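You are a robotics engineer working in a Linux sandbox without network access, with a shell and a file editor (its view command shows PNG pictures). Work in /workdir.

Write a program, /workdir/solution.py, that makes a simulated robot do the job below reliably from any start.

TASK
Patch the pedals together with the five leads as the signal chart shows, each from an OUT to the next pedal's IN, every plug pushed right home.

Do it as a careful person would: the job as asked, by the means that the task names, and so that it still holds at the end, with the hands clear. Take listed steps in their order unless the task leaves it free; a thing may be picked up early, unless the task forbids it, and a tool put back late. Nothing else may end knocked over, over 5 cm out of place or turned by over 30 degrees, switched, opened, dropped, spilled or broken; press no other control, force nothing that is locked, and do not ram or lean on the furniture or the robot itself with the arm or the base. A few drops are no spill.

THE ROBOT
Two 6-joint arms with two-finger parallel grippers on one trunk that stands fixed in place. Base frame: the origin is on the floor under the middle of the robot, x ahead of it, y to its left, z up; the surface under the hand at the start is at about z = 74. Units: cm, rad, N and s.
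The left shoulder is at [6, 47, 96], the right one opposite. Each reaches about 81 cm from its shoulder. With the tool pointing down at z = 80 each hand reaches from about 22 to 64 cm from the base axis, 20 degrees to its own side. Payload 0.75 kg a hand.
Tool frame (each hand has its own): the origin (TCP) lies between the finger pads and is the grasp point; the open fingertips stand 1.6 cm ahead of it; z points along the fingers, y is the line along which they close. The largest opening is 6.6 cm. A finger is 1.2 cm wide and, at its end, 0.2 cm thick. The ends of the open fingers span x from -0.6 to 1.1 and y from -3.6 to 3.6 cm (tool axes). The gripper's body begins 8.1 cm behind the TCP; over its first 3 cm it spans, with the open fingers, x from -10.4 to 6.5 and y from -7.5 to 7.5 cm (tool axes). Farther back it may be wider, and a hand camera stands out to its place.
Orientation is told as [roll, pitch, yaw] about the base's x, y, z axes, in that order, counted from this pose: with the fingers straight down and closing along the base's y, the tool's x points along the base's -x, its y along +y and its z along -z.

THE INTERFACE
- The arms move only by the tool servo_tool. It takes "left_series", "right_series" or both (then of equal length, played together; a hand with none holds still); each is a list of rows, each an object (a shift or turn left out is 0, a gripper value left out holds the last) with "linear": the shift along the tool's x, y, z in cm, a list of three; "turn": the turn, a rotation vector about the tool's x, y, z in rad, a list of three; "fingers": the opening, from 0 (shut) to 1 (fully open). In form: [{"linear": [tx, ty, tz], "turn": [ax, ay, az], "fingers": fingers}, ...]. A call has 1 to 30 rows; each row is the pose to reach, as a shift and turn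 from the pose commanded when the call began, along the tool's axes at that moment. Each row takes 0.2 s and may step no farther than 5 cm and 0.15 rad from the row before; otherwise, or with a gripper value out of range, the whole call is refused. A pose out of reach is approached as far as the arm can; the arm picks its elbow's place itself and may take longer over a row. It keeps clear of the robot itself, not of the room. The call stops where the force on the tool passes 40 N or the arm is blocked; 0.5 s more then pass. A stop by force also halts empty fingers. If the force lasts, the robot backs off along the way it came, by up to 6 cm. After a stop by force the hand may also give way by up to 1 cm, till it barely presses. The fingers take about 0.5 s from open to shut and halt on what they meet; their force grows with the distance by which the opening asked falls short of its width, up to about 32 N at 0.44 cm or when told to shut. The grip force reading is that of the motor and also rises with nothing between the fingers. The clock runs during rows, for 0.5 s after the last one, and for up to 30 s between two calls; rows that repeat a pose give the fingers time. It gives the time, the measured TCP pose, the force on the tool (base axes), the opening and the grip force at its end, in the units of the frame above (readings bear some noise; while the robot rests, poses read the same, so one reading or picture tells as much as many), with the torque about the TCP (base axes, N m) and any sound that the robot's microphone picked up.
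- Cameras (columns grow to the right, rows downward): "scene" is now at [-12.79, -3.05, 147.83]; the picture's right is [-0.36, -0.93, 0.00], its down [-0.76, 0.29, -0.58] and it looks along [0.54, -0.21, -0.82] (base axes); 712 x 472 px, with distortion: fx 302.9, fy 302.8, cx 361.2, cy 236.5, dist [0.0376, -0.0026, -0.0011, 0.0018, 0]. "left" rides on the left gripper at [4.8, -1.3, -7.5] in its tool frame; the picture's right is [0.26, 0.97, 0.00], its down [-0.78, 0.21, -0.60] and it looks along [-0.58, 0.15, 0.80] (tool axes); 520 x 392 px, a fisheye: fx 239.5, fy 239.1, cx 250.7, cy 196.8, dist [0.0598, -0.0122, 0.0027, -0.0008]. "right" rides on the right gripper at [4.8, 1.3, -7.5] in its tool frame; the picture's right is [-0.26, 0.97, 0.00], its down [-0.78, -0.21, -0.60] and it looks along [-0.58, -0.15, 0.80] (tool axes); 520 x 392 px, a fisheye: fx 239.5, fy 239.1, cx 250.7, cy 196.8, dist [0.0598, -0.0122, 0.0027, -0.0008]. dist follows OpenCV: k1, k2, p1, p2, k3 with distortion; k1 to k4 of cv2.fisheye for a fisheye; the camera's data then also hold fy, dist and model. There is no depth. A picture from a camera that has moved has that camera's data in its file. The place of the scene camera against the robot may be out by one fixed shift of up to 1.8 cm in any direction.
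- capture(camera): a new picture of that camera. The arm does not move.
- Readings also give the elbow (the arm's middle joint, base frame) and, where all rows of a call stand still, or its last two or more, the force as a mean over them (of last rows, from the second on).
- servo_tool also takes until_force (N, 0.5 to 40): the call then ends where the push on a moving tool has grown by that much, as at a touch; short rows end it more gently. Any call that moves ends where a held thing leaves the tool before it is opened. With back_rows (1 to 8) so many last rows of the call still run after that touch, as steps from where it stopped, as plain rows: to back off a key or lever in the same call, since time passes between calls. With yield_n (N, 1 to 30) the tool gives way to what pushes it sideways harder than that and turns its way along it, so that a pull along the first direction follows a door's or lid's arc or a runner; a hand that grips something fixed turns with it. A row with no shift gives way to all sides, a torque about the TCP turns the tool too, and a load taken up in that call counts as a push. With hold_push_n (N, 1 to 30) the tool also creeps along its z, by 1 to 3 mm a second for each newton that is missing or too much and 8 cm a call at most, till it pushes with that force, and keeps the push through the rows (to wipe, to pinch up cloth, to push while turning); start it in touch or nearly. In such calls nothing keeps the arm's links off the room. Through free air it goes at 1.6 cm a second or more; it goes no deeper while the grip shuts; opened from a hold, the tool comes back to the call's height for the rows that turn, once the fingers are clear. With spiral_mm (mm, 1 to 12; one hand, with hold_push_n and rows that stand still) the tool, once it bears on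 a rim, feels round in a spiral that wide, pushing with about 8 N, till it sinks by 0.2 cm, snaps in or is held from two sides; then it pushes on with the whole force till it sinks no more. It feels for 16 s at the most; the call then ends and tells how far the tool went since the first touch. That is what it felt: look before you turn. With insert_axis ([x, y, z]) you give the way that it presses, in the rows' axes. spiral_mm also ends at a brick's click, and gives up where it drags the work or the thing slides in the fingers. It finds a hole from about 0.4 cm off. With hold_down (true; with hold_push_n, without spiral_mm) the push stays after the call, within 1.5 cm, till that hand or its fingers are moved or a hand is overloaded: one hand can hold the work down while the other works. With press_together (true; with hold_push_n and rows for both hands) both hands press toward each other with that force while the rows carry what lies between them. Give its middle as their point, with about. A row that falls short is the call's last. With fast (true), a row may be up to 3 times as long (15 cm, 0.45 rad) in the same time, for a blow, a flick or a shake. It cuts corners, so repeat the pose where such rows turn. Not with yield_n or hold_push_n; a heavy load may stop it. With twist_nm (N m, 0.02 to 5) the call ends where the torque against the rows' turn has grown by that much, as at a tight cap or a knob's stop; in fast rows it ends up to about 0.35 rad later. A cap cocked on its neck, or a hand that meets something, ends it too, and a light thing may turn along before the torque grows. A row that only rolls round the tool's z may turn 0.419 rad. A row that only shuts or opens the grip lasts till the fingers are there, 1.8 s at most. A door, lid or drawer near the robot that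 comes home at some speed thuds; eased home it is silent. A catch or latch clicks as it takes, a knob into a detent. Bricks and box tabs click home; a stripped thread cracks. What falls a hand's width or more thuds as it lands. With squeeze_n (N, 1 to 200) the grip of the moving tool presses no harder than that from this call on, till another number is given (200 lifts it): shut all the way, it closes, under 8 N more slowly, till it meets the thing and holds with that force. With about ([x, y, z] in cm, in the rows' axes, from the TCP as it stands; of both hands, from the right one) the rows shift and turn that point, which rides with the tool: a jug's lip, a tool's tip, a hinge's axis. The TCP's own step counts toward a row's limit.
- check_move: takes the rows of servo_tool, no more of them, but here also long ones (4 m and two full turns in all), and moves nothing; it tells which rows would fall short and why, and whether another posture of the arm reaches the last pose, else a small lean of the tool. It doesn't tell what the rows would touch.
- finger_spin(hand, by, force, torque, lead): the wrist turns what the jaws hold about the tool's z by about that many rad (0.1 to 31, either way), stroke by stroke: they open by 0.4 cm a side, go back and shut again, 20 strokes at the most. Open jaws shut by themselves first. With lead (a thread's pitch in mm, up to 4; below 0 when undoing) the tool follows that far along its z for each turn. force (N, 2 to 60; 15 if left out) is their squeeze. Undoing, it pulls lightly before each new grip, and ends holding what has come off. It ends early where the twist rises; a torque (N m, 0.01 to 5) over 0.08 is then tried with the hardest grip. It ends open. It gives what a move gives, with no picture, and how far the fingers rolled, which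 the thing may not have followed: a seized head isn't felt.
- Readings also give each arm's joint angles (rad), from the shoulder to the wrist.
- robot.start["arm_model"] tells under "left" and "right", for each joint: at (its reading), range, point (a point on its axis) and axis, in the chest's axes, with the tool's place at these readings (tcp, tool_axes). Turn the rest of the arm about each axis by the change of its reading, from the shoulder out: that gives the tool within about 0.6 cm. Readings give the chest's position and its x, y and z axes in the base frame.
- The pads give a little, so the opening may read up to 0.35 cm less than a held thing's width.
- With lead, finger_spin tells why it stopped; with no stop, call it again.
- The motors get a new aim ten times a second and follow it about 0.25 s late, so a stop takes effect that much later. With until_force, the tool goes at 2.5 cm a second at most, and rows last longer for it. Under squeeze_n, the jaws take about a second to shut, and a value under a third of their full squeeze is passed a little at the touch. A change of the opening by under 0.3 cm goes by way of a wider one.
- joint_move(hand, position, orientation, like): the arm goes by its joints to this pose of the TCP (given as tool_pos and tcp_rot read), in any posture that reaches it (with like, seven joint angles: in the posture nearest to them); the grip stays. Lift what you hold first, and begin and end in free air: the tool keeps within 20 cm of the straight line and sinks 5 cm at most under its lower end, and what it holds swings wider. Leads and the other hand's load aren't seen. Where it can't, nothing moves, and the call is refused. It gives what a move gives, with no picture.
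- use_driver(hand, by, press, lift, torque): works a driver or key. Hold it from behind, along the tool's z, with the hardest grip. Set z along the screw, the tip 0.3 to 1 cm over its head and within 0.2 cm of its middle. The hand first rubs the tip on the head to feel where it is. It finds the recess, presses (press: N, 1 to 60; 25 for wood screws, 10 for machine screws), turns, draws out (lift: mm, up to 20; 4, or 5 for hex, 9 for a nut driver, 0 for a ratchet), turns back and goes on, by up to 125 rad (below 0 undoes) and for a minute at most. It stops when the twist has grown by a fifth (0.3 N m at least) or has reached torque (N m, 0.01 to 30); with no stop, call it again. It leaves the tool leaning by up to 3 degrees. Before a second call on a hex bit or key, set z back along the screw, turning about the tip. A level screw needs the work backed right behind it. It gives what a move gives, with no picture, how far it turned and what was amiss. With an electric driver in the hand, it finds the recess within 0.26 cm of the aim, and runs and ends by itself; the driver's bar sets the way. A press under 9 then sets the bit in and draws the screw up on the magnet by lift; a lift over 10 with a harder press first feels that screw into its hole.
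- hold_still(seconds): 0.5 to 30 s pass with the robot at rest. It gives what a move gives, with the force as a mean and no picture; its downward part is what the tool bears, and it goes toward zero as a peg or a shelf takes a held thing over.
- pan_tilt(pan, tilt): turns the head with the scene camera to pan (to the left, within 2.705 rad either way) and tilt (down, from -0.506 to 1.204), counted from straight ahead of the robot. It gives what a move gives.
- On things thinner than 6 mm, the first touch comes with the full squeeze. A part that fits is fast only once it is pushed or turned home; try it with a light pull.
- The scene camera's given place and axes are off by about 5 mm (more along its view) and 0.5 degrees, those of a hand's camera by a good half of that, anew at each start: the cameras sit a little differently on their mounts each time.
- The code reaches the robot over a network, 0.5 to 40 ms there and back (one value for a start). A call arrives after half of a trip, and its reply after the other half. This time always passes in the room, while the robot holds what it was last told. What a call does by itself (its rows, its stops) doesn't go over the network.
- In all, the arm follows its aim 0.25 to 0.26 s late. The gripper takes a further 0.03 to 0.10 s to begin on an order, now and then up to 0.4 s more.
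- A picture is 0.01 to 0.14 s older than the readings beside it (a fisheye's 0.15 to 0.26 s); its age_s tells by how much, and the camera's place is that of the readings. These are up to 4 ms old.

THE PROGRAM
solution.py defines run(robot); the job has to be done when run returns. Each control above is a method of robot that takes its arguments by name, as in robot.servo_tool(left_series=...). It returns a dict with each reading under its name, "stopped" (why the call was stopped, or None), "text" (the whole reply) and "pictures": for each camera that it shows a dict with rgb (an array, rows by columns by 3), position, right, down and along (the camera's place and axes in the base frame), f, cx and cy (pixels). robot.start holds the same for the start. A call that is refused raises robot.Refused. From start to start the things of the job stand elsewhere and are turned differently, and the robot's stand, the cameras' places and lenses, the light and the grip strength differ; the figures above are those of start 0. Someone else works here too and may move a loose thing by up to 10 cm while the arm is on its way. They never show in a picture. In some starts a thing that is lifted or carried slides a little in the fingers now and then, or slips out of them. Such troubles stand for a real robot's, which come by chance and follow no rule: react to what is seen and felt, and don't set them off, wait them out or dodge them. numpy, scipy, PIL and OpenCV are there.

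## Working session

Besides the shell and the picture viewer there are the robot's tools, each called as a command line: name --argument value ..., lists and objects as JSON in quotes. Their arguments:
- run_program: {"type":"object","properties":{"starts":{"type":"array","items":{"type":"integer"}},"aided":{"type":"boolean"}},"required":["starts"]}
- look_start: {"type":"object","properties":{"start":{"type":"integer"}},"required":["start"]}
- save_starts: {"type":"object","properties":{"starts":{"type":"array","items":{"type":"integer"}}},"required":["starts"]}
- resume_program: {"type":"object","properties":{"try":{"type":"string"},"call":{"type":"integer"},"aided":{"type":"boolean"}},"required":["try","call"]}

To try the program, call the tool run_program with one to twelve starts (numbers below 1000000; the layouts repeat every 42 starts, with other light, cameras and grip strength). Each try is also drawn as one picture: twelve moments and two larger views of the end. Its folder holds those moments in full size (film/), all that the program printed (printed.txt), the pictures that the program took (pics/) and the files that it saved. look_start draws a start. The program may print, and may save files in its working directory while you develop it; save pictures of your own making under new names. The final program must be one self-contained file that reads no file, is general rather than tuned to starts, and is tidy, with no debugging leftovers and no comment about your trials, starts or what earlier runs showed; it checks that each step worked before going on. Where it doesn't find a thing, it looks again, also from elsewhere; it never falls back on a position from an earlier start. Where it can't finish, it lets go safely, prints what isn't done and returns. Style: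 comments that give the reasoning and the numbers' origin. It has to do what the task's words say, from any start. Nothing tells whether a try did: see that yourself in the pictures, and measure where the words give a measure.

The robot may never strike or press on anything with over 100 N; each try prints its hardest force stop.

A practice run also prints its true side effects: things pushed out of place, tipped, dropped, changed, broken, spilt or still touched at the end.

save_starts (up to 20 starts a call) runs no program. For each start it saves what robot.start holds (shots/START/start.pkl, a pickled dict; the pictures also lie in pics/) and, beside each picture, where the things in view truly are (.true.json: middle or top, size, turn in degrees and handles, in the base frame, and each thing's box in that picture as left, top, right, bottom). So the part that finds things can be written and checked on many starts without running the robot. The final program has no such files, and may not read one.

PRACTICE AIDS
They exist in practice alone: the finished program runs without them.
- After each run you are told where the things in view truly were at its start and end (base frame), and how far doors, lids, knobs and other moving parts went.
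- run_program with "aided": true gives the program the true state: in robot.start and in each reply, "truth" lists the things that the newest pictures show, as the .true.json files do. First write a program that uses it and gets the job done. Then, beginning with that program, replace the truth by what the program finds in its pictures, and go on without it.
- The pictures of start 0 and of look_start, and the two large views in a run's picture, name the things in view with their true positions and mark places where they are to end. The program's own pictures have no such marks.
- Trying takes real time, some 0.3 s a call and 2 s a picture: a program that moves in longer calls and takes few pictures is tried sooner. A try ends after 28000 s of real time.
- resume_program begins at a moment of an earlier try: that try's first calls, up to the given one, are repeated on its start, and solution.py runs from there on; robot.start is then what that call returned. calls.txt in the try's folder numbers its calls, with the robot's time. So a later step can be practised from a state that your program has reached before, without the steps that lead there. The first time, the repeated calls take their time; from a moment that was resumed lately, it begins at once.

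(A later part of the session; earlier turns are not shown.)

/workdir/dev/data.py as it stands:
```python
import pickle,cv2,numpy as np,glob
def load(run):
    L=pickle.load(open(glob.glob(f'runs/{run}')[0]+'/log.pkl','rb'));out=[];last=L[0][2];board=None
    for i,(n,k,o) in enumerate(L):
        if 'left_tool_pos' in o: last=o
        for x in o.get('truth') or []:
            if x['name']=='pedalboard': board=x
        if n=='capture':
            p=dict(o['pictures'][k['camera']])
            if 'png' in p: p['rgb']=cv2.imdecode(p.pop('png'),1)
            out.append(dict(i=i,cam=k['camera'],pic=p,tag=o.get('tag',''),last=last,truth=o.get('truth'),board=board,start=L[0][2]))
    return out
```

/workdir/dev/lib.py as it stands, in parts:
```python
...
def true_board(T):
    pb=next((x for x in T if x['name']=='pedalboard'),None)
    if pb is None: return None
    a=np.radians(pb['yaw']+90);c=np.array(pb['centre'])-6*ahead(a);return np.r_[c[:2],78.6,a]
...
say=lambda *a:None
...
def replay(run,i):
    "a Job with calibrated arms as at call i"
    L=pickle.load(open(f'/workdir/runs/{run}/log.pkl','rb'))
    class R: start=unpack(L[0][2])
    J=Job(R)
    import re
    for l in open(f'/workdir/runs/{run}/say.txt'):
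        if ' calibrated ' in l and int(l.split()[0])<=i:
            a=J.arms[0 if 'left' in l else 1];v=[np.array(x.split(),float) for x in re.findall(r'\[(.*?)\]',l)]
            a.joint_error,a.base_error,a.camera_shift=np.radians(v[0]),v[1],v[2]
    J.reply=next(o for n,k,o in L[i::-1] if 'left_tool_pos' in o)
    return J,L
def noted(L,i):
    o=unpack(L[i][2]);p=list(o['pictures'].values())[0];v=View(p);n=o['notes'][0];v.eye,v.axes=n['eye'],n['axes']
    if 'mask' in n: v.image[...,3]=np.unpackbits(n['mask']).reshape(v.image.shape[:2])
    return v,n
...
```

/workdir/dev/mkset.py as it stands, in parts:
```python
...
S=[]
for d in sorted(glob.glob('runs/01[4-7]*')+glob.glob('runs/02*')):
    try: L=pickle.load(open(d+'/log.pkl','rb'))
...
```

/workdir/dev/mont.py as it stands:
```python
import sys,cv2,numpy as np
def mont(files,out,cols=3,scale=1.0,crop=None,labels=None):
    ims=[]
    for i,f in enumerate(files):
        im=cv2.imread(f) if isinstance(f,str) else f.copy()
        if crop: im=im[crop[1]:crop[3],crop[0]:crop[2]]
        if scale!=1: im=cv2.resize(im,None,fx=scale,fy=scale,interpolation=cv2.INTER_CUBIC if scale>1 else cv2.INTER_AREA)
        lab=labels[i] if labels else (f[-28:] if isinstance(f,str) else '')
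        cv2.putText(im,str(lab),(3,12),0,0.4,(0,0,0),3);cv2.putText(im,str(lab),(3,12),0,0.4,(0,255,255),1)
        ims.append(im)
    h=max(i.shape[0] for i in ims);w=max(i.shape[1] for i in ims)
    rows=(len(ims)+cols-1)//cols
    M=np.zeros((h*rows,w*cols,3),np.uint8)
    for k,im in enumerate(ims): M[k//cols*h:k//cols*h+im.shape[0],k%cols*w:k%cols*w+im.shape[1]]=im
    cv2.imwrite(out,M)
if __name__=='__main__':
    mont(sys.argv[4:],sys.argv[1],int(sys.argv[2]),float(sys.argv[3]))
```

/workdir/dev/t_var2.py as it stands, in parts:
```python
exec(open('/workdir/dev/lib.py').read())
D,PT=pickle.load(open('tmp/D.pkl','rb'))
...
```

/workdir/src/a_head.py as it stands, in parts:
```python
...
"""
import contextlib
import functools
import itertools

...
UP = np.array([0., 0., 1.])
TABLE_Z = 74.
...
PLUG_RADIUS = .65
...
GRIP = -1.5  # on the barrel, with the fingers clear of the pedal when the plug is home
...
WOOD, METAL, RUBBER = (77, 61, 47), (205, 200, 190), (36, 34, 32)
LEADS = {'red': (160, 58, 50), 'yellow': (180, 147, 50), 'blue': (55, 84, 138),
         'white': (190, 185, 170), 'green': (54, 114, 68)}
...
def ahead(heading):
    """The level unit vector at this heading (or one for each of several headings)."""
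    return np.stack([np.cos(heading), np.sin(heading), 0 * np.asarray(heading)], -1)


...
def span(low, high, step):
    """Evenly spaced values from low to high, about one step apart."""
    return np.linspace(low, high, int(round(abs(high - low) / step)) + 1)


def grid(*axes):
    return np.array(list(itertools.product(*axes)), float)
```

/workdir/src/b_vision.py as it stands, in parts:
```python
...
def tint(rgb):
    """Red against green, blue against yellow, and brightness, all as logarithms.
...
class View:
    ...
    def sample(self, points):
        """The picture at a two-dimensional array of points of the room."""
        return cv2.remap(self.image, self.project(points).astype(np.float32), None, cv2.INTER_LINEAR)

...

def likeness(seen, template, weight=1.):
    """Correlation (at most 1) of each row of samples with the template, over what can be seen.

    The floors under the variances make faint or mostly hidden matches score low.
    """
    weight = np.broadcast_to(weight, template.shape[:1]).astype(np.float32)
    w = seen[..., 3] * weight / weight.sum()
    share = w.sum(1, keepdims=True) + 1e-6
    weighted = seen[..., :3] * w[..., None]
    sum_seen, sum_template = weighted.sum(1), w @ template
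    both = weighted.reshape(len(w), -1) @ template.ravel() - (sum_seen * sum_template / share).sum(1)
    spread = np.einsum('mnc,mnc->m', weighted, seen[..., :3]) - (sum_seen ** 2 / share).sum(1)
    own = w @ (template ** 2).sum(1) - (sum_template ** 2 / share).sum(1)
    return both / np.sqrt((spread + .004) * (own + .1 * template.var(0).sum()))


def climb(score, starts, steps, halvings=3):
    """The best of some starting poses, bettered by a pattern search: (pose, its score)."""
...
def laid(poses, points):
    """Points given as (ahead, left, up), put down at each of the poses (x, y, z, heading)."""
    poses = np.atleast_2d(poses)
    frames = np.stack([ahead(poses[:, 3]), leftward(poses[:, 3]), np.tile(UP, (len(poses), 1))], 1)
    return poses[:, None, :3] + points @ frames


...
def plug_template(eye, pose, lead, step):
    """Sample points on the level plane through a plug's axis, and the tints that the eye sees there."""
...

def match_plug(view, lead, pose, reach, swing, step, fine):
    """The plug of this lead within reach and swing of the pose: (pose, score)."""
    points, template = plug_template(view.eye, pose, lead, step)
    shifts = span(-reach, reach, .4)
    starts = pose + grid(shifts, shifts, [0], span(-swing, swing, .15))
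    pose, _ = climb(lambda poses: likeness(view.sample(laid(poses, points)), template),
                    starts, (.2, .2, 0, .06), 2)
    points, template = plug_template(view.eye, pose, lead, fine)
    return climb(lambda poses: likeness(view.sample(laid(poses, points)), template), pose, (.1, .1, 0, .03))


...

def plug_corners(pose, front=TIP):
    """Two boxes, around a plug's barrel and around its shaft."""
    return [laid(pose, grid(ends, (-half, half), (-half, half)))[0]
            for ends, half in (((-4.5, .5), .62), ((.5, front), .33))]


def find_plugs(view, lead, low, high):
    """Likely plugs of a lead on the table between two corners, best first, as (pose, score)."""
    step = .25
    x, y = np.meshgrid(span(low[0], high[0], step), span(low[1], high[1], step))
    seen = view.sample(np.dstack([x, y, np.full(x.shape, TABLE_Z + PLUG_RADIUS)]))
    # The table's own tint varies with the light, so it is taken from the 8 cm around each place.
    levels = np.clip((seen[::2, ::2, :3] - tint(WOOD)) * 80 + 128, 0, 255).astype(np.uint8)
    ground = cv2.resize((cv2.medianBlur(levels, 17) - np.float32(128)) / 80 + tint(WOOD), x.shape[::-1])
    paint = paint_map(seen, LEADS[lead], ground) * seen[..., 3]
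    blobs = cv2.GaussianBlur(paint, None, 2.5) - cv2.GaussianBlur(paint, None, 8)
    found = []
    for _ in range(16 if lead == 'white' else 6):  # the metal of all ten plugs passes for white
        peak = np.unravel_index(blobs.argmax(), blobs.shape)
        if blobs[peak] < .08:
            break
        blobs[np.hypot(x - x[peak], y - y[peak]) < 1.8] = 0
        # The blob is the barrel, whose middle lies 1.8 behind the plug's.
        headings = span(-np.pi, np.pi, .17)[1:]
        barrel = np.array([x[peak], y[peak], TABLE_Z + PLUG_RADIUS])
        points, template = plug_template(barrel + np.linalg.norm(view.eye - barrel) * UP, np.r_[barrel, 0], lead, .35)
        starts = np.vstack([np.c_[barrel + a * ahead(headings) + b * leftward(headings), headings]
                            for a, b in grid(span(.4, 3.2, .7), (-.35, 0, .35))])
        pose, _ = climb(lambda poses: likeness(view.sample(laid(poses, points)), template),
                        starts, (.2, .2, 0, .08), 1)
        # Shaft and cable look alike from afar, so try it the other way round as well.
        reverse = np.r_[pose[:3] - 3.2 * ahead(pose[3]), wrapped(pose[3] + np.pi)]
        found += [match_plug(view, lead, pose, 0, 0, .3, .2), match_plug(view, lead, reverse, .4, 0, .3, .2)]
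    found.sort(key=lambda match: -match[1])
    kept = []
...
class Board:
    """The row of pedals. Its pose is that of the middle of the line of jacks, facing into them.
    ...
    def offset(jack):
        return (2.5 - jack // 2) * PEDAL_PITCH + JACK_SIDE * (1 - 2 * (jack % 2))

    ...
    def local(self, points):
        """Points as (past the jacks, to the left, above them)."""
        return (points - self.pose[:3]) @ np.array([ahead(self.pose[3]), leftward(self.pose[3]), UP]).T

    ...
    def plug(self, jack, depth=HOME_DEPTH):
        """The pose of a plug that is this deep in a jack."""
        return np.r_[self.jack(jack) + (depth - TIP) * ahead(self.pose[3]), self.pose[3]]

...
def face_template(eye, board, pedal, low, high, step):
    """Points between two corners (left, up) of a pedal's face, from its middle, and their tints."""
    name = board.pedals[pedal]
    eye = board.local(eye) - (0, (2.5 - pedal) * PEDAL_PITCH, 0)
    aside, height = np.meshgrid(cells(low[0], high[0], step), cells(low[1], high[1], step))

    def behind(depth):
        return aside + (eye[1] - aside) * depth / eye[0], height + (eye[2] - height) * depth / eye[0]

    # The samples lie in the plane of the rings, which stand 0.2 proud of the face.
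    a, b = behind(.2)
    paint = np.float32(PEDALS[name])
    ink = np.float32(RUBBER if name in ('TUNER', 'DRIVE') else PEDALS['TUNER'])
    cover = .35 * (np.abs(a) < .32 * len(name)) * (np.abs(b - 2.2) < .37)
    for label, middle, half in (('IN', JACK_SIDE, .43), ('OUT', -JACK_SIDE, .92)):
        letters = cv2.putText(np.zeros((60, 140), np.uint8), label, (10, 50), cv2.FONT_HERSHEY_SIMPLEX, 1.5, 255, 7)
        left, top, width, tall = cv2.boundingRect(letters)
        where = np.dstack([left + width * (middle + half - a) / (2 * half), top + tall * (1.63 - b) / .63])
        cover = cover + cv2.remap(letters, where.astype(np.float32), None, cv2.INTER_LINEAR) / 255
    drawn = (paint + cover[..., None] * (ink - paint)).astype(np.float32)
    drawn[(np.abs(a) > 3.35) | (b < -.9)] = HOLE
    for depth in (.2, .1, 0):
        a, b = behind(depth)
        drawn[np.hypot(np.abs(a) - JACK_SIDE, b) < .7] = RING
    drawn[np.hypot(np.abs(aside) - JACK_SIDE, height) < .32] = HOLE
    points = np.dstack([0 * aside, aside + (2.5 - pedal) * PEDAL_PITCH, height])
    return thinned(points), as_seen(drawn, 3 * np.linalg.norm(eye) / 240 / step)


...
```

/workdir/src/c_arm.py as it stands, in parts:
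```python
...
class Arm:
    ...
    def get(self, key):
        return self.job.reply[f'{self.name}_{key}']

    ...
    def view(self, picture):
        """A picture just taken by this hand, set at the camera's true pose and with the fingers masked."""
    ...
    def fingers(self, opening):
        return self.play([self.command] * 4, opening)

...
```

View /workdir/tmp/a.png

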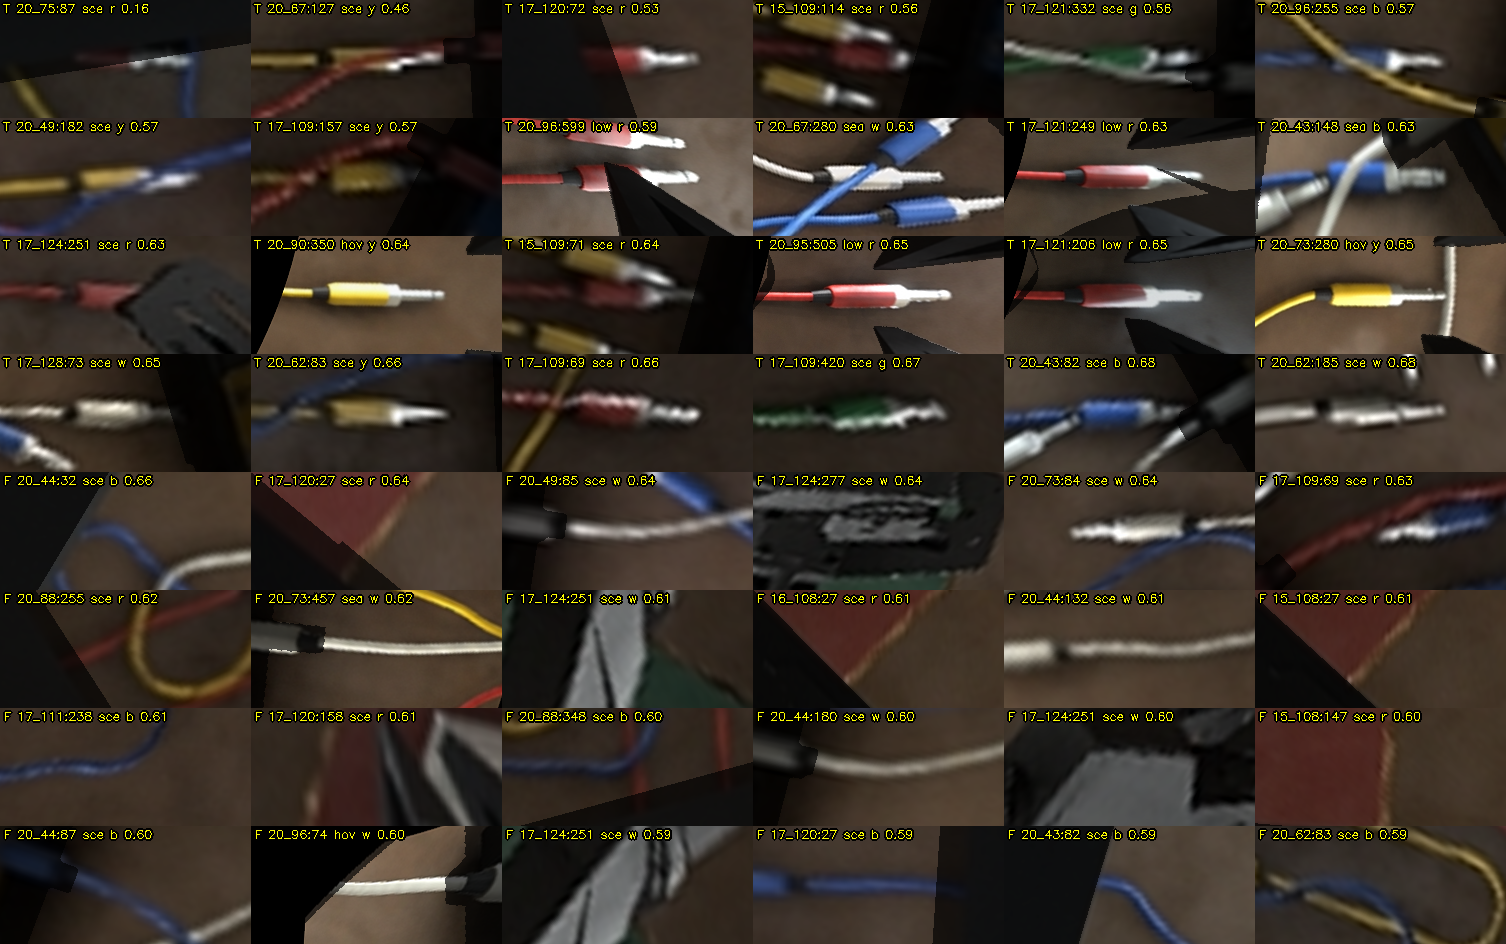

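```bash
cd /workdir && cat > dev/t_inhand.py <<'E'
exec(open('/workdir/dev/lib.py').read())
import re
R=[]
def bent(view,pose,points,template,starts,steps,w=1.):
    lever=(points[:,0]-GRIP)[:,None]
    def score(ch):
        moved=points+ch[:,None,:3]+lever*np.c_[0*ch[:,0],ch[:,3:]][:,None]
        return likeness(view.sample(laid(pose,moved)),template,w)
    return climb(score,starts,steps)
for d in sorted(glob.glob('runs/017*')+glob.glob('runs/02*')):
    L=pickle.load(open(d+'/log.pkl','rb'));txt=open(d+'/say.txt').read().split('\n');held=None
    for i,(n,k,o) in enumerate(L):
        if n!='capture' or 'notes' not in o: continue
        tag=o['notes'][0]['tag'].split()
        if tag[0]=='held': held=noted(L,i);ref=None
        if tag[0] in('high','stage'):
            v,N=noted(L,i);lead=tag[1];place,axes=N['pose'];g=N['grip']
            if ref is None:
                mid=(g[:3]-place)@axes;ax=ahead(g[3])@axes;hp,ha=held[1]['pose'];a=ha@ax;g0=np.r_[hp+ha@mid,np.arctan2(a[1],a[0])]
                points,drawn=plug_template(held[0].eye,g0,lead,.1);seen=held[0].sample(laid(g0,points))[0]
                body_=np.linalg.norm(drawn-tint(WOOD),axis=1);ref=points,seen,body_
            points,seen,body_=ref;out=[]
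            lim=(held[0].eye-g0[:3])@ahead(g0[3])
            for thr,back in((.2,-5),(.05,-5)):
                keep=(body_>thr)&(seen[:,3]>.9)&(points[:,0]>back)
                out.append(bent(v,np.r_[place+axes@mid,g[3]],points[keep],seen[keep,:3],grid(span(-1.6,1.6,.2),[0],[0],[0],span(-.3,.3,.1)),(.1,.04,0,0,.03)))
            old=[l for l in txt if l.startswith('%d   in hand'%i)];aim=[l for l in txt if re.match(r'%d   aim'%(i+3),l)]
            R.append((d[5:],i,tag,out,old[0].split('hand')[1] if old else '',aim[0].split('aim')[1] if aim else ''))
pickle.dump(R,open('tmp/inhand.pkl','wb'))
for k in(0,1):
  for t in('high','stage'):
    X=np.array([np.r_[r[3][k][0],r[3][k][1]] for r in R if r[2][0]==t]);print(k,t,len(X));print(np.percentile(X[:,[0,1,4,5]],(0,1,5,50,95,99,100),axis=0).T)
for r in R:
    c,s=r[3][0]
    if abs(c[0])>.2 or abs(c[4])>.05 or s<.6: print(r[0],r[1],r[2],c[[0,1,4]],round(s,2),r[3][1][0][[0,1,4]],round(r[3][1][1],2),'| old',r[4],'|',r[5])
E
python3 dev/t_inhand.py | cut -c1-230
```

```text
0 high 168
[[-0.6  -0.19 -0.05  0.    0.05  0.08  0.15]
 [-0.13 -0.09 -0.06  0.    0.04  0.08  0.09]
 [-0.29 -0.09 -0.02  0.    0.03  0.06  0.11]
 [ 0.46  0.53  0.58  0.77  0.89  0.91  0.92]]
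0 stage 151
[[-0.3  -0.24 -0.12  0.    0.03  0.07  0.1 ]
 [-0.1  -0.09 -0.06 -0.01  0.05  0.07  0.09]
 [-0.2  -0.15 -0.04 -0.01  0.03  0.11  0.11]
 [ 0.55  0.58  0.61  0.76  0.9   0.91  0.93]]
1 high 168
[[-0.27 -0.13 -0.05  0.    0.05  0.13  0.27]
 [-0.08 -0.07 -0.04  0.    0.04  0.08  0.09]
 [-0.14 -0.05 -0.03 -0.01  0.03  0.11  0.15]
 [ 0.47  0.52  0.56  0.77  0.89  0.91  0.92]]
1 stage 151
[[-0.32 -0.24 -0.12  0.    0.03  0.07  0.1 ]
 [-0.11 -0.08 -0.05 -0.01  0.05  0.08  0.08]
 [-0.18 -0.15 -0.04 -0.01  0.03  0.11  0.11]
 [ 0.55  0.56  0.59  0.76  0.89  0.91  0.92]]
017_start109 173 ['high', 'yellow'] [-0.6   0.02 -0.29] 0.68 [ 0.13 -0.03  0.11] 0.68 | old  [-0.03  0.    0.   -0.03  0.01] 0.57 | 
017_start109 175 ['stage', 'yellow'] [ 0.   -0.04  0.08] 0.55 [ 0.   -0.04  0.08] 0.55 | old  [-0.05  0.    0.   -0.01  0.01] 0.54 |  0 0 [-0.54  0.07  0.02] TRUE d -0.78 l 0.00 v 0.10 yaw -1 tilt 90
017_start109 306 ['high', 'white'] [ 0.   -0.05  0.  ] 0.56 [ 0.   -0.01 -0.01] 0.56 | old  [ 0.   -0.04  0.   -0.02 -0.01] 0.51 | 
017_start111 172 ['stage', 'white'] [-0.25  0.06 -0.14] 0.6 [-0.25  0.06 -0.14] 0.6 | old  [ 0.    0.01  0.    0.   -0.01] 0.62 |  0 0 [-0.5  -0.06  0.06] TRUE d -0.75 l -0.07 v 0.10 yaw 0 tilt 90
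017_start120 174 ['high', 'white'] [-0.1  -0.01 -0.07] 0.69 [-0.05  0.02 -0.03] 0.69 | old  [-0.08  0.    0.    0.01 -0.04] 0.52 | 
017_start120 176 ['stage', 'white'] [-0.22  0.   -0.2 ] 0.67 [-0.22  0.05 -0.18] 0.66 | old  [-0.05  0.01  0.    0.01 -0.02] 0.69 |  0 0 [-0.46 -0.05 -0.03] TRUE d -0.30 l -0.08 v 0.06 yaw 2 tilt 89
017_start121 259 ['high', 'red'] [-0.1   0.02  0.  ] 0.59 [-0.1   0.02  0.  ] 0.59 | old  [-0.15  0.    0.    0.   -0.01] 0.58 | 
017_start121 261 ['stage', 'red'] [-0.12  0.01  0.  ] 0.59 [-0.12  0.01  0.  ] 0.58 | old  [-0.15  0.    0.    0.   -0.01] 0.66 |  0 0 [-0.46  0.08  0.03] TRUE d -0.55 l 0.03 v -0.16 yaw 0 tilt 91
017_start128 90 ['high', 'white'] [0.03 0.01 0.01] 0.46 [0.03 0.02 0.01] 0.47 | old  [ 2.1  -0.01  0.   -0.01 -0.38] 0.53 | 
020_start44 154 ['high', 'white'] [-0.03 -0.05 -0.01] 0.58 [ 0.   -0.02 -0.01] 0.56 | old  [ 0.03 -0.01  0.   -0.01 -0.04] 0.5 | 
020_start44 196 ['high', 'white'] [ 0.   -0.09 -0.01] 0.56 [-0.03 -0.08 -0.01] 0.53 | old  [ 0.   -0.07  0.   -0.01 -0.04] 0.41 | 
020_start49 57 ['high', 'white'] [-0.05 -0.04 -0.02] 0.6 [-0.05 -0.03 -0.03] 0.61 | old  [-0.12 -0.01  0.   -0.01 -0.02] 0.58 | 
020_start49 59 ['stage', 'white'] [-0.22 -0.06 -0.14] 0.59 [-0.22 -0.05 -0.15] 0.59 | old  [-0.1  -0.03  0.    0.   -0.03] 0.61 |  0 0 [-0.52  0.1  -0.01] TRUE d -0.79 l 0.12 v 0.10 yaw 0 tilt 90
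020_start49 104 ['high', 'white'] [ 0.   -0.05  0.  ] 0.56 [ 0.   -0.04 -0.01] 0.55 | old  [ 0.   -0.04  0.   -0.02 -0.06] 0.39 | 
020_start62 55 ['high', 'blue'] [-0.05  0.    0.06] 0.86 [-0.08  0.    0.06] 0.85 | old  [-0.08  0.    0.    0.01  0.03] 0.72 | 
020_start62 57 ['stage', 'blue'] [-0.05  0.    0.05] 0.87 [-0.08  0.    0.05] 0.87 | old  [-0.08 -0.01  0.    0.01  0.04] 0.7 |  0 0 [-0.53  0.11 -0.11] TRUE d -0.73 l 0.05 v -0.34 yaw 0 tilt 94
020_start62 151 ['high', 'white'] [-0.27 -0.04 -0.13] 0.58 [-0.27 -0.02 -0.14] 0.59 | old  [-0.12 -0.06  0.   -0.    0.  ] 0.47 | 
020_start62 153 ['stage', 'white'] [-0.3  -0.01 -0.16] 0.65 [-0.32 -0.01 -0.16] 0.65 | old  [-0.12 -0.03  0.   -0.01  0.01] 0.64 |  0 0 [-0.55  0.03  0.04] TRUE d -0.78 l -0.06 v -0.02 yaw 0 tilt 92
020_start62 202 ['high', 'white'] [-0.05 -0.01  0.05] 0.55 [-0.05 -0.01  0.04] 0.54 | old  [-0.08 -0.03  0.   -0.02  0.02] 0.44 | 
020_start62 224 ['high', 'white'] [ 0.   -0.06  0.01] 0.51 [ 0.   -0.04  0.  ] 0.5 | old  [-0.08 -0.03  0.   -0.01 -0.12] 0.49 | 
020_start62 245 ['high', 'white'] [-0.03 -0.04  0.  ] 0.58 [ 0.   -0.02 -0.01] 0.56 | old  [ 0.    0.01  0.   -0.01 -0.05] 0.46 | 
020_start62 247 ['stage', 'white'] [-0.03 -0.05  0.02] 0.6 [-0.03 -0.02  0.01] 0.57 | old  [ 0.    0.    0.   -0.01 -0.04] 0.6 |  0 0 [-0.53 -0.09  0.02] TRUE d -1.12 l -1.10 v 0.16 yaw -17 tilt 89
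020_start67 99 ['high', 'red'] [0.15 0.09 0.05] 0.73 [0.15 0.09 0.05] 0.73 | old  [ 0.08 -0.01  0.    0.   -0.01] 0.62 | 
020_start67 154 ['high', 'white'] [-0.15  0.02  0.11] 0.73 [-0.15  0.02  0.11] 0.72 | old  [-0.18  0.03  0.   -0.    0.08] 0.51 | 
020_start67 156 ['stage', 'white'] [-0.15  0.02  0.11] 0.75 [-0.12  0.02  0.11] 0.75 | old  [-0.18  0.01  0.   -0.    0.08] 0.71 |  0 0 [-0.55  0.11  0.02] TRUE d -0.84 l 0.15 v -0.29 yaw 0 tilt 98
020_start67 167 ['stage', 'white'] [-0.15  0.02  0.11] 0.75 [-0.15  0.02  0.11] 0.75 | old  [-0.18  0.01  0.   -0.    0.07] 0.7 |  0 0.25 [-0.56  0.03  0.26] TRUE d -1.04 l 0.16 v -0.09 yaw 0 tilt 98
020_start67 179 ['stage', 'white'] [-0.15  0.01  0.11] 0.76 [-0.15  0.02  0.11] 0.76 | old  [-0.18  0.03  0.   -0.01  0.07] 0.7 |  0 -0.25 [-0.55 -0.07 -0.27] TRUE d -0.84 l 0.05 v -0.59 yaw 0 tilt 98
020_start88 98 ['high', 'white'] [ 0.   -0.09 -0.01] 0.55 [ 0.   -0.04 -0.01] 0.53 | old  [ 0.03 -0.04  0.   -0.02 -0.03] 0.5 | 
020_start88 100 ['stage', 'white'] [ 0.   -0.08 -0.01] 0.6 [ 0.   -0.05 -0.01] 0.56 | old  [ 0.03 -0.04  0.   -0.01 -0.02] 0.64 |  0 0 [-0.5   0.04 -0.07] TRUE d -0.33 l -0.17 v -0.10 yaw 0 tilt 90
020_start90 189 ['high', 'white'] [-0.03 -0.02  0.  ] 0.55 [-0.03 -0.01  0.  ] 0.56 | old  [-0.05 -0.12  0.   -0.02 -0.04] 0.52 | 
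020_start90 191 ['stage', 'white'] [-0.03 -0.05  0.01] 0.57 [ 0.   -0.04  0.01] 0.56 | old  [ 0.   -0.14  0.   -0.02 -0.04] 0.6 |  0 0 [-0.51 -0.17 -0.01] TRUE d -0.93 l -0.35 v 0.00 yaw -1 tilt 90
020_start95 90 ['high', 'yellow'] [-0.12  0.03 -0.06] 0.81 [-0.12  0.03 -0.06] 0.8 | old  [-0.1   0.    0.   -0.03  0.  ] 0.67 | 
020_start95 92 ['stage', 'yellow'] [-0.12  0.01 -0.06] 0.82 [-0.12  0.02 -0.06] 0.81 | old  [-0.08  0.01  0.   -0.02  0.01] 0.78 |  0 0 [-0.52 -0.1  -0.01] TRUE d -0.75 l -0.29 v -0.06 yaw -1 tilt 91
020_start95 203 ['high', 'white'] [ 0.07 -0.05  0.05] 0.72 [ 0.07 -0.06  0.05] 0.71 | old  [ 0.03 -0.01  0.    0.    0.  ] 0.56 | 
020_start95 337 ['stage', 'green'] [-0.03  0.01  0.01] 0.59 [ 0.   -0.03  0.01] 0.58 | old  [ 0.   -0.03  0.   -0.03 -0.03] 0.74 |  0 0 [-0.46  0.03 -0.06] TRUE d -0.61 l -0.12 v -0.04 yaw -1 tilt 89
```

```bash
cd /workdir && python3 - <<'E'
p='src/b_vision.py';s=open(p).read()
s=s.replace('''def likeness(seen, template, weight=1.):''','''def likeness(seen, template):''')
s=s.replace('''    weight = np.broadcast_to(weight, template.shape[:1]).astype(np.float32)
    w = seen[..., 3] * weight / weight.sum()
''','''    w = seen[..., 3] / len(template)
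''')
old=s[s.index('def match_plug('):s.index('def plug_corners(')]
new='''def only_lead(view, lead, points):
    """A copy of the view in which other paint counts as hidden. Most of the points must show bare table.

    What belongs to the lead has the hue of its paint, of grey or of the table, or a mix of two of them.
    """
    table = view.sample(points[None])[0]
    table = table[table[:, 3] >= table[:, 3].max(), :2]
    hue = view.image[..., :2] - np.median(table, 0)
    grey, own = (tint(METAL) - tint(WOOD))[:2], 1.5 * (tint(LEADS[lead]) - tint(WOOD))[:2]
    foreign = np.inf
    for start, way in [(0, grey)] + [(0, own), (grey, own - grey)] * (lead != 'white'):
        nearest = start + np.clip((hue - start) @ way / (way @ way), 0, 1)[..., None] * way
        foreign = np.minimum(foreign, np.linalg.norm(hue - nearest, axis=-1))
    result = copy.copy(view)
    result.image = np.dstack([view.image[..., :3], view.image[..., 3] * np.clip(2 - foreign / .15, 0, 1)])
    return result


def behind(pose):
    """Points of the table behind a plug, where a hand's camera sees it past the fingers."""
    return laid(np.r_[pose[:2], TABLE_Z, pose[3]], grid(span(-9, 0, .5), span(-6, 6, .5), [0]))[0]


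def plug_scorer(view, points, template):
    """A function that scores the poses of a plug. A hidden barrel counts for little, a hidden shaft for less."""
    along, aside = points[:, 0], np.abs(points[:, 1])
    barrel, shaft = (np.abs(along + 1.8) < 1.5) & (aside < .5), (np.abs(along - 2) < 1.5) & (aside < .35)

    def score(poses):
        seen = view.sample(laid(poses, points))
        shown = np.minimum(1.6 * seen[:, barrel, 3].mean(1), 1) ** .5 * (.8 + .2 * seen[:, shaft, 3].mean(1))
        return shown * likeness(seen, template)

    return score


def match_plug(view, lead, pose, reach, swing, step, fine):
    """The plug of this lead within reach and swing of the pose: (pose, score)."""
    shifts = span(-reach, reach, .4)
    starts = pose + grid(shifts, shifts, [0], span(-swing, swing, .15))
    pose, _ = climb(plug_scorer(view, *plug_template(view.eye, pose, lead, step)), starts, (.2, .2, 0, .06), 2)
    return climb(plug_scorer(view, *plug_template(view.eye, pose, lead, fine)), pose, (.1, .1, 0, .03))


def match_bent(view, pose, looks, starts, steps):
    """A plug off the table, near a level pose: ((ahead, left, swing, nod), score).

    It swings and nods about the place where it is gripped. looks are (points, tints), matched together.
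    """
    def score(changes):
        shift, bend = (np.pad(part, ((0, 0), pad))[:, None] for part, pad in zip(np.hsplit(changes, 2), ((0, 1), (1, 0))))
        return np.mean([likeness(view.sample(laid(pose, points + shift + (points[:, :1] - GRIP) * bend)), tints)
                        for points, tints in looks], 0)

    return climb(score, starts, steps)


'''
s=s.replace(old,new)
s=s.replace('''    seen = view.sample(np.dstack([x, y, np.full(x.shape, TABLE_Z + PLUG_RADIUS)]))
    # The table's own''','''    table = np.dstack([x, y, np.full(x.shape, TABLE_Z + PLUG_RADIUS)])
    seen, view = view.sample(table), only_lead(view, lead, table[::6, ::6].reshape(-1, 3))
    # The table's own''')
s=s.replace('''        points, template = plug_template(barrel + np.linalg.norm(view.eye - barrel) * UP, np.r_[barrel, 0], lead, .35)
''','''        from_above = plug_template(barrel + np.linalg.norm(view.eye - barrel) * UP, np.r_[barrel, 0], lead, .35)
''')
s=s.replace('''        pose, _ = climb(lambda poses: likeness(view.sample(laid(poses, points)), template),
                        starts, (.2, .2, 0, .08), 1)
''','''        pose, _ = climb(plug_scorer(view, *from_above), starts, (.2, .2, 0, .08), 1)
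''')
s=s.replace("def behind(depth)","def deeper(depth)").replace("a, b = behind(","a, b = deeper(")
s=s.replace("A hidden barrel counts for little, a hidden shaft for less.","It loses much by a hidden barrel, a little by a hidden shaft.")
open(p,'w').write(s)
p='src/a_head.py';s=open(p).read()
s=s.replace("import contextlib\n","import contextlib\nimport copy\n");open(p,'w').write(s)
E
cat > dev/t_inhand.py <<'E'
exec(open('/workdir/dev/lib.py').read())
import re
R=[]
for d in sorted(glob.glob('runs/017*')+glob.glob('runs/02*')):
    L=pickle.load(open(d+'/log.pkl','rb'));txt=open(d+'/say.txt').read().split('\n');held=None
    for i,(n,k,o) in enumerate(L):
        if n!='capture' or 'notes' not in o: continue
        tag=o['notes'][0]['tag'].split()
        if tag[0]=='held': held=noted(L,i);ref=None
        if tag[0] in('high','stage'):
            v,N=noted(L,i);lead=tag[1];place,axes=N['pose'];g=N['grip']
            if ref is None:
                mid=(g[:3]-place)@axes;ax=ahead(g[3])@axes;hp,ha=held[1]['pose'];a=ha@ax;g0=np.r_[hp+ha@mid,np.arctan2(a[1],a[0])]
                points,drawn=plug_template(held[0].eye,g0,lead,.1);seen=held[0].sample(laid(g0,points))[0]
                keep=(np.linalg.norm(drawn-tint(WOOD),axis=1)>.05)&(seen[:,3]>.9)&(points[:,0]>-5)
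                ref=[(points,drawn),(points[keep],seen[keep,:3])]
            out=[];pose=np.r_[place+axes@mid,g[3]];m=only_lead(v,lead,behind(pose)-4*ahead(g[3]))
            for view,looks in((v,ref),(m,ref),(m,ref[:1])):
                out.append(match_bent(view,pose,looks,grid(span(-1.6,1.6,.2),[0],[0],span(-.3,.3,.1)),(.1,.04,0,.03)))
            old=[l for l in txt if l.startswith('%d   in hand'%i)];aim=[l for l in txt if re.match(r'%d   aim'%(i+3),l)]
            R.append((d[5:],i,tag,out,old[0].split('hand')[1] if old else '',aim[0].split('aim')[1] if aim else ''))
pickle.dump(R,open('tmp/inhand.pkl','wb'))
for k in(0,1,2):
  for t in('high','stage'):
    X=np.array([np.r_[r[3][k][0],r[3][k][1]] for r in R if r[2][0]==t]);print(k,t,len(X),*np.percentile(X[:,[0,3,4]],(0,1,5,50,95,99,100),axis=0).T)
for r in R:
    if any(abs(c[0])>.2 or abs(c[3])>.06 or s<.45 for c,s in r[3][:2]): print(r[0],r[1],r[2],*['%s %.2f'%(c[[0,3]],s) for c,s in r[3]],'|',r[5])
E
python3 dev/t_inhand.py | cut -c1-230
```

```text
0 high 168 [-0.15 -0.12 -0.07  0.    0.03  0.08  0.1 ] [-0.06 -0.06 -0.04 -0.01  0.02  0.06  0.11] [0.45 0.47 0.51 0.68 0.8  0.82 0.84]
0 stage 151 [-0.32 -0.21 -0.12  0.    0.03  0.07  0.1 ] [-0.17 -0.11 -0.04 -0.01  0.03  0.1   0.11] [0.54 0.55 0.6  0.72 0.83 0.84 0.85]
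1 high 168 [-0.12 -0.11 -0.05  0.    0.12  0.25  0.35] [-0.04 -0.03 -0.02  0.    0.08  0.16  0.18] [0.56 0.57 0.6  0.71 0.83 0.86 0.86]
1 stage 151 [-0.32 -0.21 -0.12  0.    0.03  0.07  0.1 ] [-0.17 -0.11 -0.04 -0.01  0.03  0.11  0.11] [0.55 0.57 0.6  0.72 0.83 0.84 0.86]
2 high 168 [-0.17 -0.16 -0.1   0.    0.08  0.12  0.15] [-0.12 -0.11 -0.05 -0.01  0.04  0.09  0.12] [0.39 0.4  0.42 0.69 0.8  0.81 0.83]
2 stage 151 [-0.25 -0.17 -0.13  0.    0.05  0.1   0.15] [-0.11 -0.09 -0.05 -0.01  0.03  0.09  0.09] [0.52 0.56 0.59 0.69 0.77 0.8  0.82]
017_start109 173 ['high', 'yellow'] [0.08 0.07] 0.61 [-0.03  0.01] 0.64 [-0.03  0.01] 0.62 | 
017_start109 306 ['high', 'white'] [0. 0.] 0.52 [0.2  0.14] 0.65 [0.12 0.11] 0.70 | 
017_start111 172 ['stage', 'white'] [-0.27 -0.15] 0.60 [-0.27 -0.15] 0.60 [ 0.   -0.02] 0.61 |  0 0 [-0.5  -0.06  0.06] TRUE d -0.75 l -0.07 v 0.10 yaw 0 tilt 90
017_start128 46 ['high', 'white'] [ 0.   -0.01] 0.54 [0.12 0.08] 0.63 [ 0.   -0.01] 0.60 | 
017_start128 90 ['high', 'white'] [0.03 0.01] 0.47 [0.35 0.18] 0.65 [0.08 0.01] 0.69 | 
017_start128 132 ['high', 'white'] [-0.12 -0.06] 0.55 [-0.03  0.  ] 0.71 [-0.1  -0.03] 0.68 | 
017_start128 134 ['stage', 'white'] [-0.12 -0.07] 0.64 [-0.12 -0.07] 0.64 [-0.15 -0.08] 0.63 |  0 0 [-0.55 -0.01 -0.1 ] TRUE d -1.09 l 0.14 v 0.24 yaw 2 tilt 86
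020_start43 57 ['stage', 'white'] [-0.12 -0.08] 0.65 [-0.12 -0.08] 0.72 [-0.25 -0.11] 0.62 |  0 0 [-0.47 -0.11  0.07] TRUE d -0.78 l -0.02 v 0.10 yaw -1 tilt 90
020_start44 196 ['high', 'white'] [-0.03 -0.02] 0.46 [0.2  0.14] 0.56 [0.05 0.04] 0.51 | 
020_start49 104 ['high', 'white'] [-0.08 -0.04] 0.45 [0.3  0.16] 0.57 [0.05 0.03] 0.47 | 
020_start62 55 ['high', 'blue'] [-0.08  0.05] 0.79 [-0.08  0.06] 0.81 [-0.08  0.04] 0.76 | 
020_start62 153 ['stage', 'white'] [-0.32 -0.17] 0.62 [-0.32 -0.17] 0.62 [-0.12  0.  ] 0.64 |  0 0 [-0.55  0.03  0.04] TRUE d -0.78 l -0.06 v -0.02 yaw 0 tilt 92
020_start62 202 ['high', 'white'] [-0.05  0.04] 0.47 [0.08 0.15] 0.57 [-0.03  0.06] 0.52 | 
020_start62 224 ['high', 'white'] [-0.07 -0.06] 0.47 [0.15 0.08] 0.62 [-0.05 -0.06] 0.60 | 
020_start67 154 ['high', 'white'] [-0.15  0.11] 0.61 [-0.12  0.12] 0.74 [-0.12  0.12] 0.72 | 
020_start67 156 ['stage', 'white'] [-0.15  0.1 ] 0.72 [-0.12  0.11] 0.73 [-0.17  0.08] 0.72 |  0 0 [-0.55  0.11  0.02] TRUE d -0.84 l 0.15 v -0.29 yaw 0 tilt 98
020_start67 167 ['stage', 'white'] [-0.15  0.11] 0.71 [-0.12  0.11] 0.73 [-0.17  0.09] 0.71 |  0 0.25 [-0.56  0.03  0.26] TRUE d -1.04 l 0.16 v -0.09 yaw 0 tilt 98
020_start67 179 ['stage', 'white'] [-0.12  0.11] 0.71 [-0.12  0.11] 0.73 [-0.17  0.09] 0.72 |  0 -0.25 [-0.55 -0.07 -0.27] TRUE d -0.84 l 0.05 v -0.59 yaw 0 tilt 98
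020_start88 98 ['high', 'white'] [ 0.   -0.01] 0.51 [0.22 0.14] 0.66 [0.12 0.04] 0.66 | 
020_start90 189 ['high', 'white'] [-0.03  0.  ] 0.50 [0.18 0.11] 0.62 [0.03 0.01] 0.64 | 
020_start95 203 ['high', 'white'] [0.05 0.03] 0.62 [0.1  0.07] 0.69 [0.12 0.06] 0.66 | 
020_start95 224 ['high', 'white'] [0.   0.01] 0.64 [0.07 0.06] 0.70 [0.03 0.04] 0.68 | 
020_start95 245 ['high', 'white'] [0.   0.01] 0.64 [0.1  0.08] 0.71 [0.05 0.08] 0.68 | 
```

```bash
cd /workdir && cat > dev/t_hoist.py <<'E'
exec(open('/workdir/dev/lib.py').read())
import re
for d in sorted(glob.glob('runs/'+sys.argv[1]+'*')):
    L=pickle.load(open(d+'/log.pkl','rb'));txt=open(d+'/say.txt').read().split('\n')
    for l in txt:
        if ' plan ' in l and 'HOIST' in l:
            w=l.split();i=int(w[0]);lead=w[3];jack=int(w[5]);out=[]
            for j in range(i+1,min(i+90,len(L))):
                if L[j][0]=='capture' and L[j][2]['notes'][0]['tag']=='scene':
                    T=L[j][2]['truth'];tb=true_board(T) if true_board(T) is not None else tb;B=Board(tb,None)
                    P=sorted([x for x in T if x['name']==lead+' plug'],key=lambda x:-x['centre'][2])
                    f=lambda x:'%5.1f %5.1f %5.1f'%tuple(B.local(np.array(x['centre']))-(0,B.offset(jack),-4.6))
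                    out.append((f(P[0]) if len(out)<2 and P else '')+(' >'+f(P[1])+' t%3d'%(P[1].get('tilt') or 0) if len(P)>1 else ' ?'))
                    if len(out)==4: break
            print(d[14:].ljust(4),lead[0],'%2d'%jack,'x%d'%tb[0],'sn%4.1f'%max(map(float,re.findall(r'[\d.]+',l.split('snag')[1].replace('float64','')))),' |'.join(out))
E
python3 dev/t_hoist.py 020
```

```text
43   w  7 x43 sn 0.0 -12.8  -4.4  36.7 >-22.5  -3.9   4.5 t  3 |-13.0  -9.0  37.3 >-20.9  -6.5   4.6 t  4 | >-18.1  -7.7   2.2 t 53 | >-11.3  -3.8   0.7 t 90
44   b  6 x51 sn 0.0 -12.9   4.3  37.0 >-20.5   3.9   4.9 t  8 |-12.7   9.2  36.6 >-22.8  12.9   4.5 t  9 | >-21.2  12.5   0.7 t 85 | >-20.0  11.7   0.7 t 90
44   w  7 x51 sn 0.0 -10.8   3.4  37.0 >-19.8  11.6   6.3 t  3 |-12.9  -9.5  37.2 >-22.7  -9.5   5.8 t  3 | >-10.2  -7.2   0.7 t 90 | >-11.1 -12.6   0.7 t 90
49   w  7 x42 sn 0.0 -12.9  -2.8  36.8 >-21.8  -2.6   5.7 t 11 |-13.1  -9.4  37.1 >-22.4  -9.3   5.3 t  3 | >-16.6  -9.8   2.4 t 49 | > -7.4 -11.3   0.6 t 90
49   b  3 x42 sn 0.0 -14.8 -12.7  36.7 >-23.3 -18.6   4.9 t  5 |-13.2  -9.7  37.1 >-23.4 -12.9   5.4 t  7 | >-16.6 -12.3   2.4 t 48 | >-10.0 -14.2   0.6 t 90Traceback (most recent call last):
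  File "/workdir/dev/t_hoist.py", line 15, in <module>
    print(d[14:].ljust(4),lead[0],'%2d'%jack,'x%d'%tb[0],'sn%4.1f'%max(map(float,re.findall(r'[\d.]+',l.split('snag')[1].replace('float64','')))),' |'.join(out))
                                                                   ~~~^^^^^^^^^^^^^^^^^^^^^^^^^^^^^^^^^^^^^^^^^^^^^^^^^^^^^^^^^^^^^^^^^^^^^^^^^^^
ValueError: could not convert string to float: '.'
```

```bash
cd /workdir && sed -i "s/replace('float64','')/replace('np.float64','')/" dev/t_hoist.py && python3 dev/t_hoist.py 020
```

```text
43   w  7 x43 sn 0.0 -12.8  -4.4  36.7 >-22.5  -3.9   4.5 t  3 |-13.0  -9.0  37.3 >-20.9  -6.5   4.6 t  4 | >-18.1  -7.7   2.2 t 53 | >-11.3  -3.8   0.7 t 90
44   b  6 x51 sn 0.0 -12.9   4.3  37.0 >-20.5   3.9   4.9 t  8 |-12.7   9.2  36.6 >-22.8  12.9   4.5 t  9 | >-21.2  12.5   0.7 t 85 | >-20.0  11.7   0.7 t 90
44   w  7 x51 sn 0.0 -10.8   3.4  37.0 >-19.8  11.6   6.3 t  3 |-12.9  -9.5  37.2 >-22.7  -9.5   5.8 t  3 | >-10.2  -7.2   0.7 t 90 | >-11.1 -12.6   0.7 t 90
49   w  7 x42 sn 0.0 -12.9  -2.8  36.8 >-21.8  -2.6   5.7 t 11 |-13.1  -9.4  37.1 >-22.4  -9.3   5.3 t  3 | >-16.6  -9.8   2.4 t 49 | > -7.4 -11.3   0.6 t 90
49   b  3 x42 sn 0.0 -14.8 -12.7  36.7 >-23.3 -18.6   4.9 t  5 |-13.2  -9.7  37.1 >-23.4 -12.9   5.4 t  7 | >-16.6 -12.3   2.4 t 48 | >-10.0 -14.2   0.6 t 90
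59   w 10 x44 sn 1.1 -17.4  10.8  37.1 >-20.5  16.4   6.3 t 16 |-13.3   9.6  37.2 >-22.2  10.4   5.6 t  4 | >-21.4  11.9   2.5 t 45 | > -8.6  11.7   0.6 t 90
59   b  3 x44 sn 0.0 -15.5 -10.8  36.7 >-26.3 -13.3   4.8 t  7 |-12.8  -9.3  37.1 >-22.8 -10.3   5.0 t  4 | >-18.2 -13.1   2.3 t 51 | >-10.7 -13.6   0.7 t 90
62   b  3 x51 sn 0.7 -12.1 -12.2  36.5 >-17.7 -15.7   3.5 t  8 |-12.6  -9.5  37.4 >-18.3 -12.8   3.5 t  4 | >-17.9 -12.2   0.8 t 81 | >-17.1 -13.4   0.6 t 90
62   w  7 x51 sn 0.0 -15.6   1.6  36.1 >-24.0   6.9  13.1 t  5 |-13.4  -9.5  37.2 >-23.5 -10.7  12.9 t  3 | >-18.2 -13.6   1.7 t 64 | >-12.1 -12.8   0.6 t 90
67   r  4 x48 sn 0.0 -16.5   4.4  36.8 >-29.8   5.7   6.1 t  6 |-12.6   9.7  37.2 >-25.1  10.4   6.0 t  4 | >-12.0  12.5   0.7 t 90 | >-10.9  13.2   0.7 t 89
67   w 10 x48 sn 3.1 -16.8   4.9  37.0 >-25.0  10.5   6.1 t  7 |-13.1   9.5  37.3 >-24.0  10.4   5.5 t  2 | >-13.8  16.3   0.7 t 90 | >-13.7  16.4   0.6 t 90
73   b  7 x50 sn 0.0  -9.0   8.4  37.1 >-18.0   6.9   5.1 t  3 |-12.6  -9.5  37.2 >-23.4  -9.5   4.6 t  6 | >-18.9 -18.1   0.7 t 86 | >-17.4 -17.5   0.6 t 90
73   y  2 x50 sn 0.0 -14.6  -4.8  37.2 >-24.7 -14.9   6.7 t  7 |-12.7  -9.6  37.2 >-23.2 -13.1   6.1 t  8 | >-23.4 -19.4   0.7 t 89 | >-23.4 -19.4   0.7 t 89
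75   r  1 x43 sn 1.1 -20.2 -11.7  36.9 >-24.1 -16.1   3.6 t  7 |-13.0  -9.8  36.7 >-23.1 -12.0   4.5 t  6 | >-21.9 -15.0   0.7 t 83 | >-20.9 -15.0   0.6 t 90
75   y  2 x43 sn 0.0 -12.4   0.8  37.2 >-23.7   5.6   6.2 t  3 |-12.7  -9.8  36.8 >-23.6 -10.7   5.3 t  3 | >-18.1 -13.1   2.5 t 46 | >-15.7 -15.5   0.7 t 90
88   w  7 x44 sn 0.0 -11.3  -4.2  37.0 >-20.8  -2.2   6.2 t  9 |-11.2  -5.5  36.8 >-21.0  -4.6   5.6 t  3 | >-19.9 -14.7   2.4 t 50 | >-16.4 -16.1   0.6 t 90
88   b  3 x45 sn 0.0 -15.1 -15.5  36.6 >-26.4 -20.9   4.7 t  6 |-12.6  -9.5  37.1 >-24.1 -11.6   5.2 t  6 | >-18.9 -13.6   2.3 t 52 | >-14.8 -15.1   0.7 t 90
90   w  7 x48 sn 2.3 -13.1  10.0  36.8 >-17.4   5.7   3.8 t  3 | -9.7   4.0  37.1 >-18.0   3.4   4.0 t  2 | >-15.3 -14.8   0.7 t 89 | >-14.5 -15.9   0.6 t 90
90   g  8 x48 sn 0.0 -18.9 -11.9  36.9 >-27.9  -4.5   5.8 t  5 |-13.3  -9.2  36.6 >-23.1  -8.4   5.5 t  5 | >-19.8  -5.2   1.8 t 62 | > -4.3  -5.2   0.6 t 90
95   w  7 x45 sn 0.0 -19.5  -0.0  37.1 >-28.7   2.0   6.3 t 10 |-17.1  -3.3  37.2 >-27.0  -2.4   5.8 t  3 | >-21.7 -14.6   2.5 t 45 | > -5.1  -8.7   0.6 t 90
95   b  3 x45 sn 0.0 -16.8 -17.0  36.9 >-25.6 -22.4   4.9 t  7 |-13.3 -10.0  37.2 >-22.5 -15.2   5.4 t 11 | >-23.1 -23.8   0.6 t 90 | >-21.8 -22.0   0.6 t 90
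96   y  4 x43 sn 0.0 -14.7   2.3  37.1 >-24.5   0.8   6.3 t  7 |-12.5   9.4  37.1 >-22.5  11.3   6.2 t  6 | >-17.8  13.3   2.4 t 48 | >-15.9  14.7   0.7 t 83
96   b  3 x45 sn 0.0 -15.4  -7.3  37.1 >-26.9  -7.2   5.3 t  4 |-12.5  -9.3  36.8 >-21.7 -11.9   4.8 t  7 | >-17.4 -13.4   2.1 t 55 | >-12.5 -14.4   0.6 t 90
```

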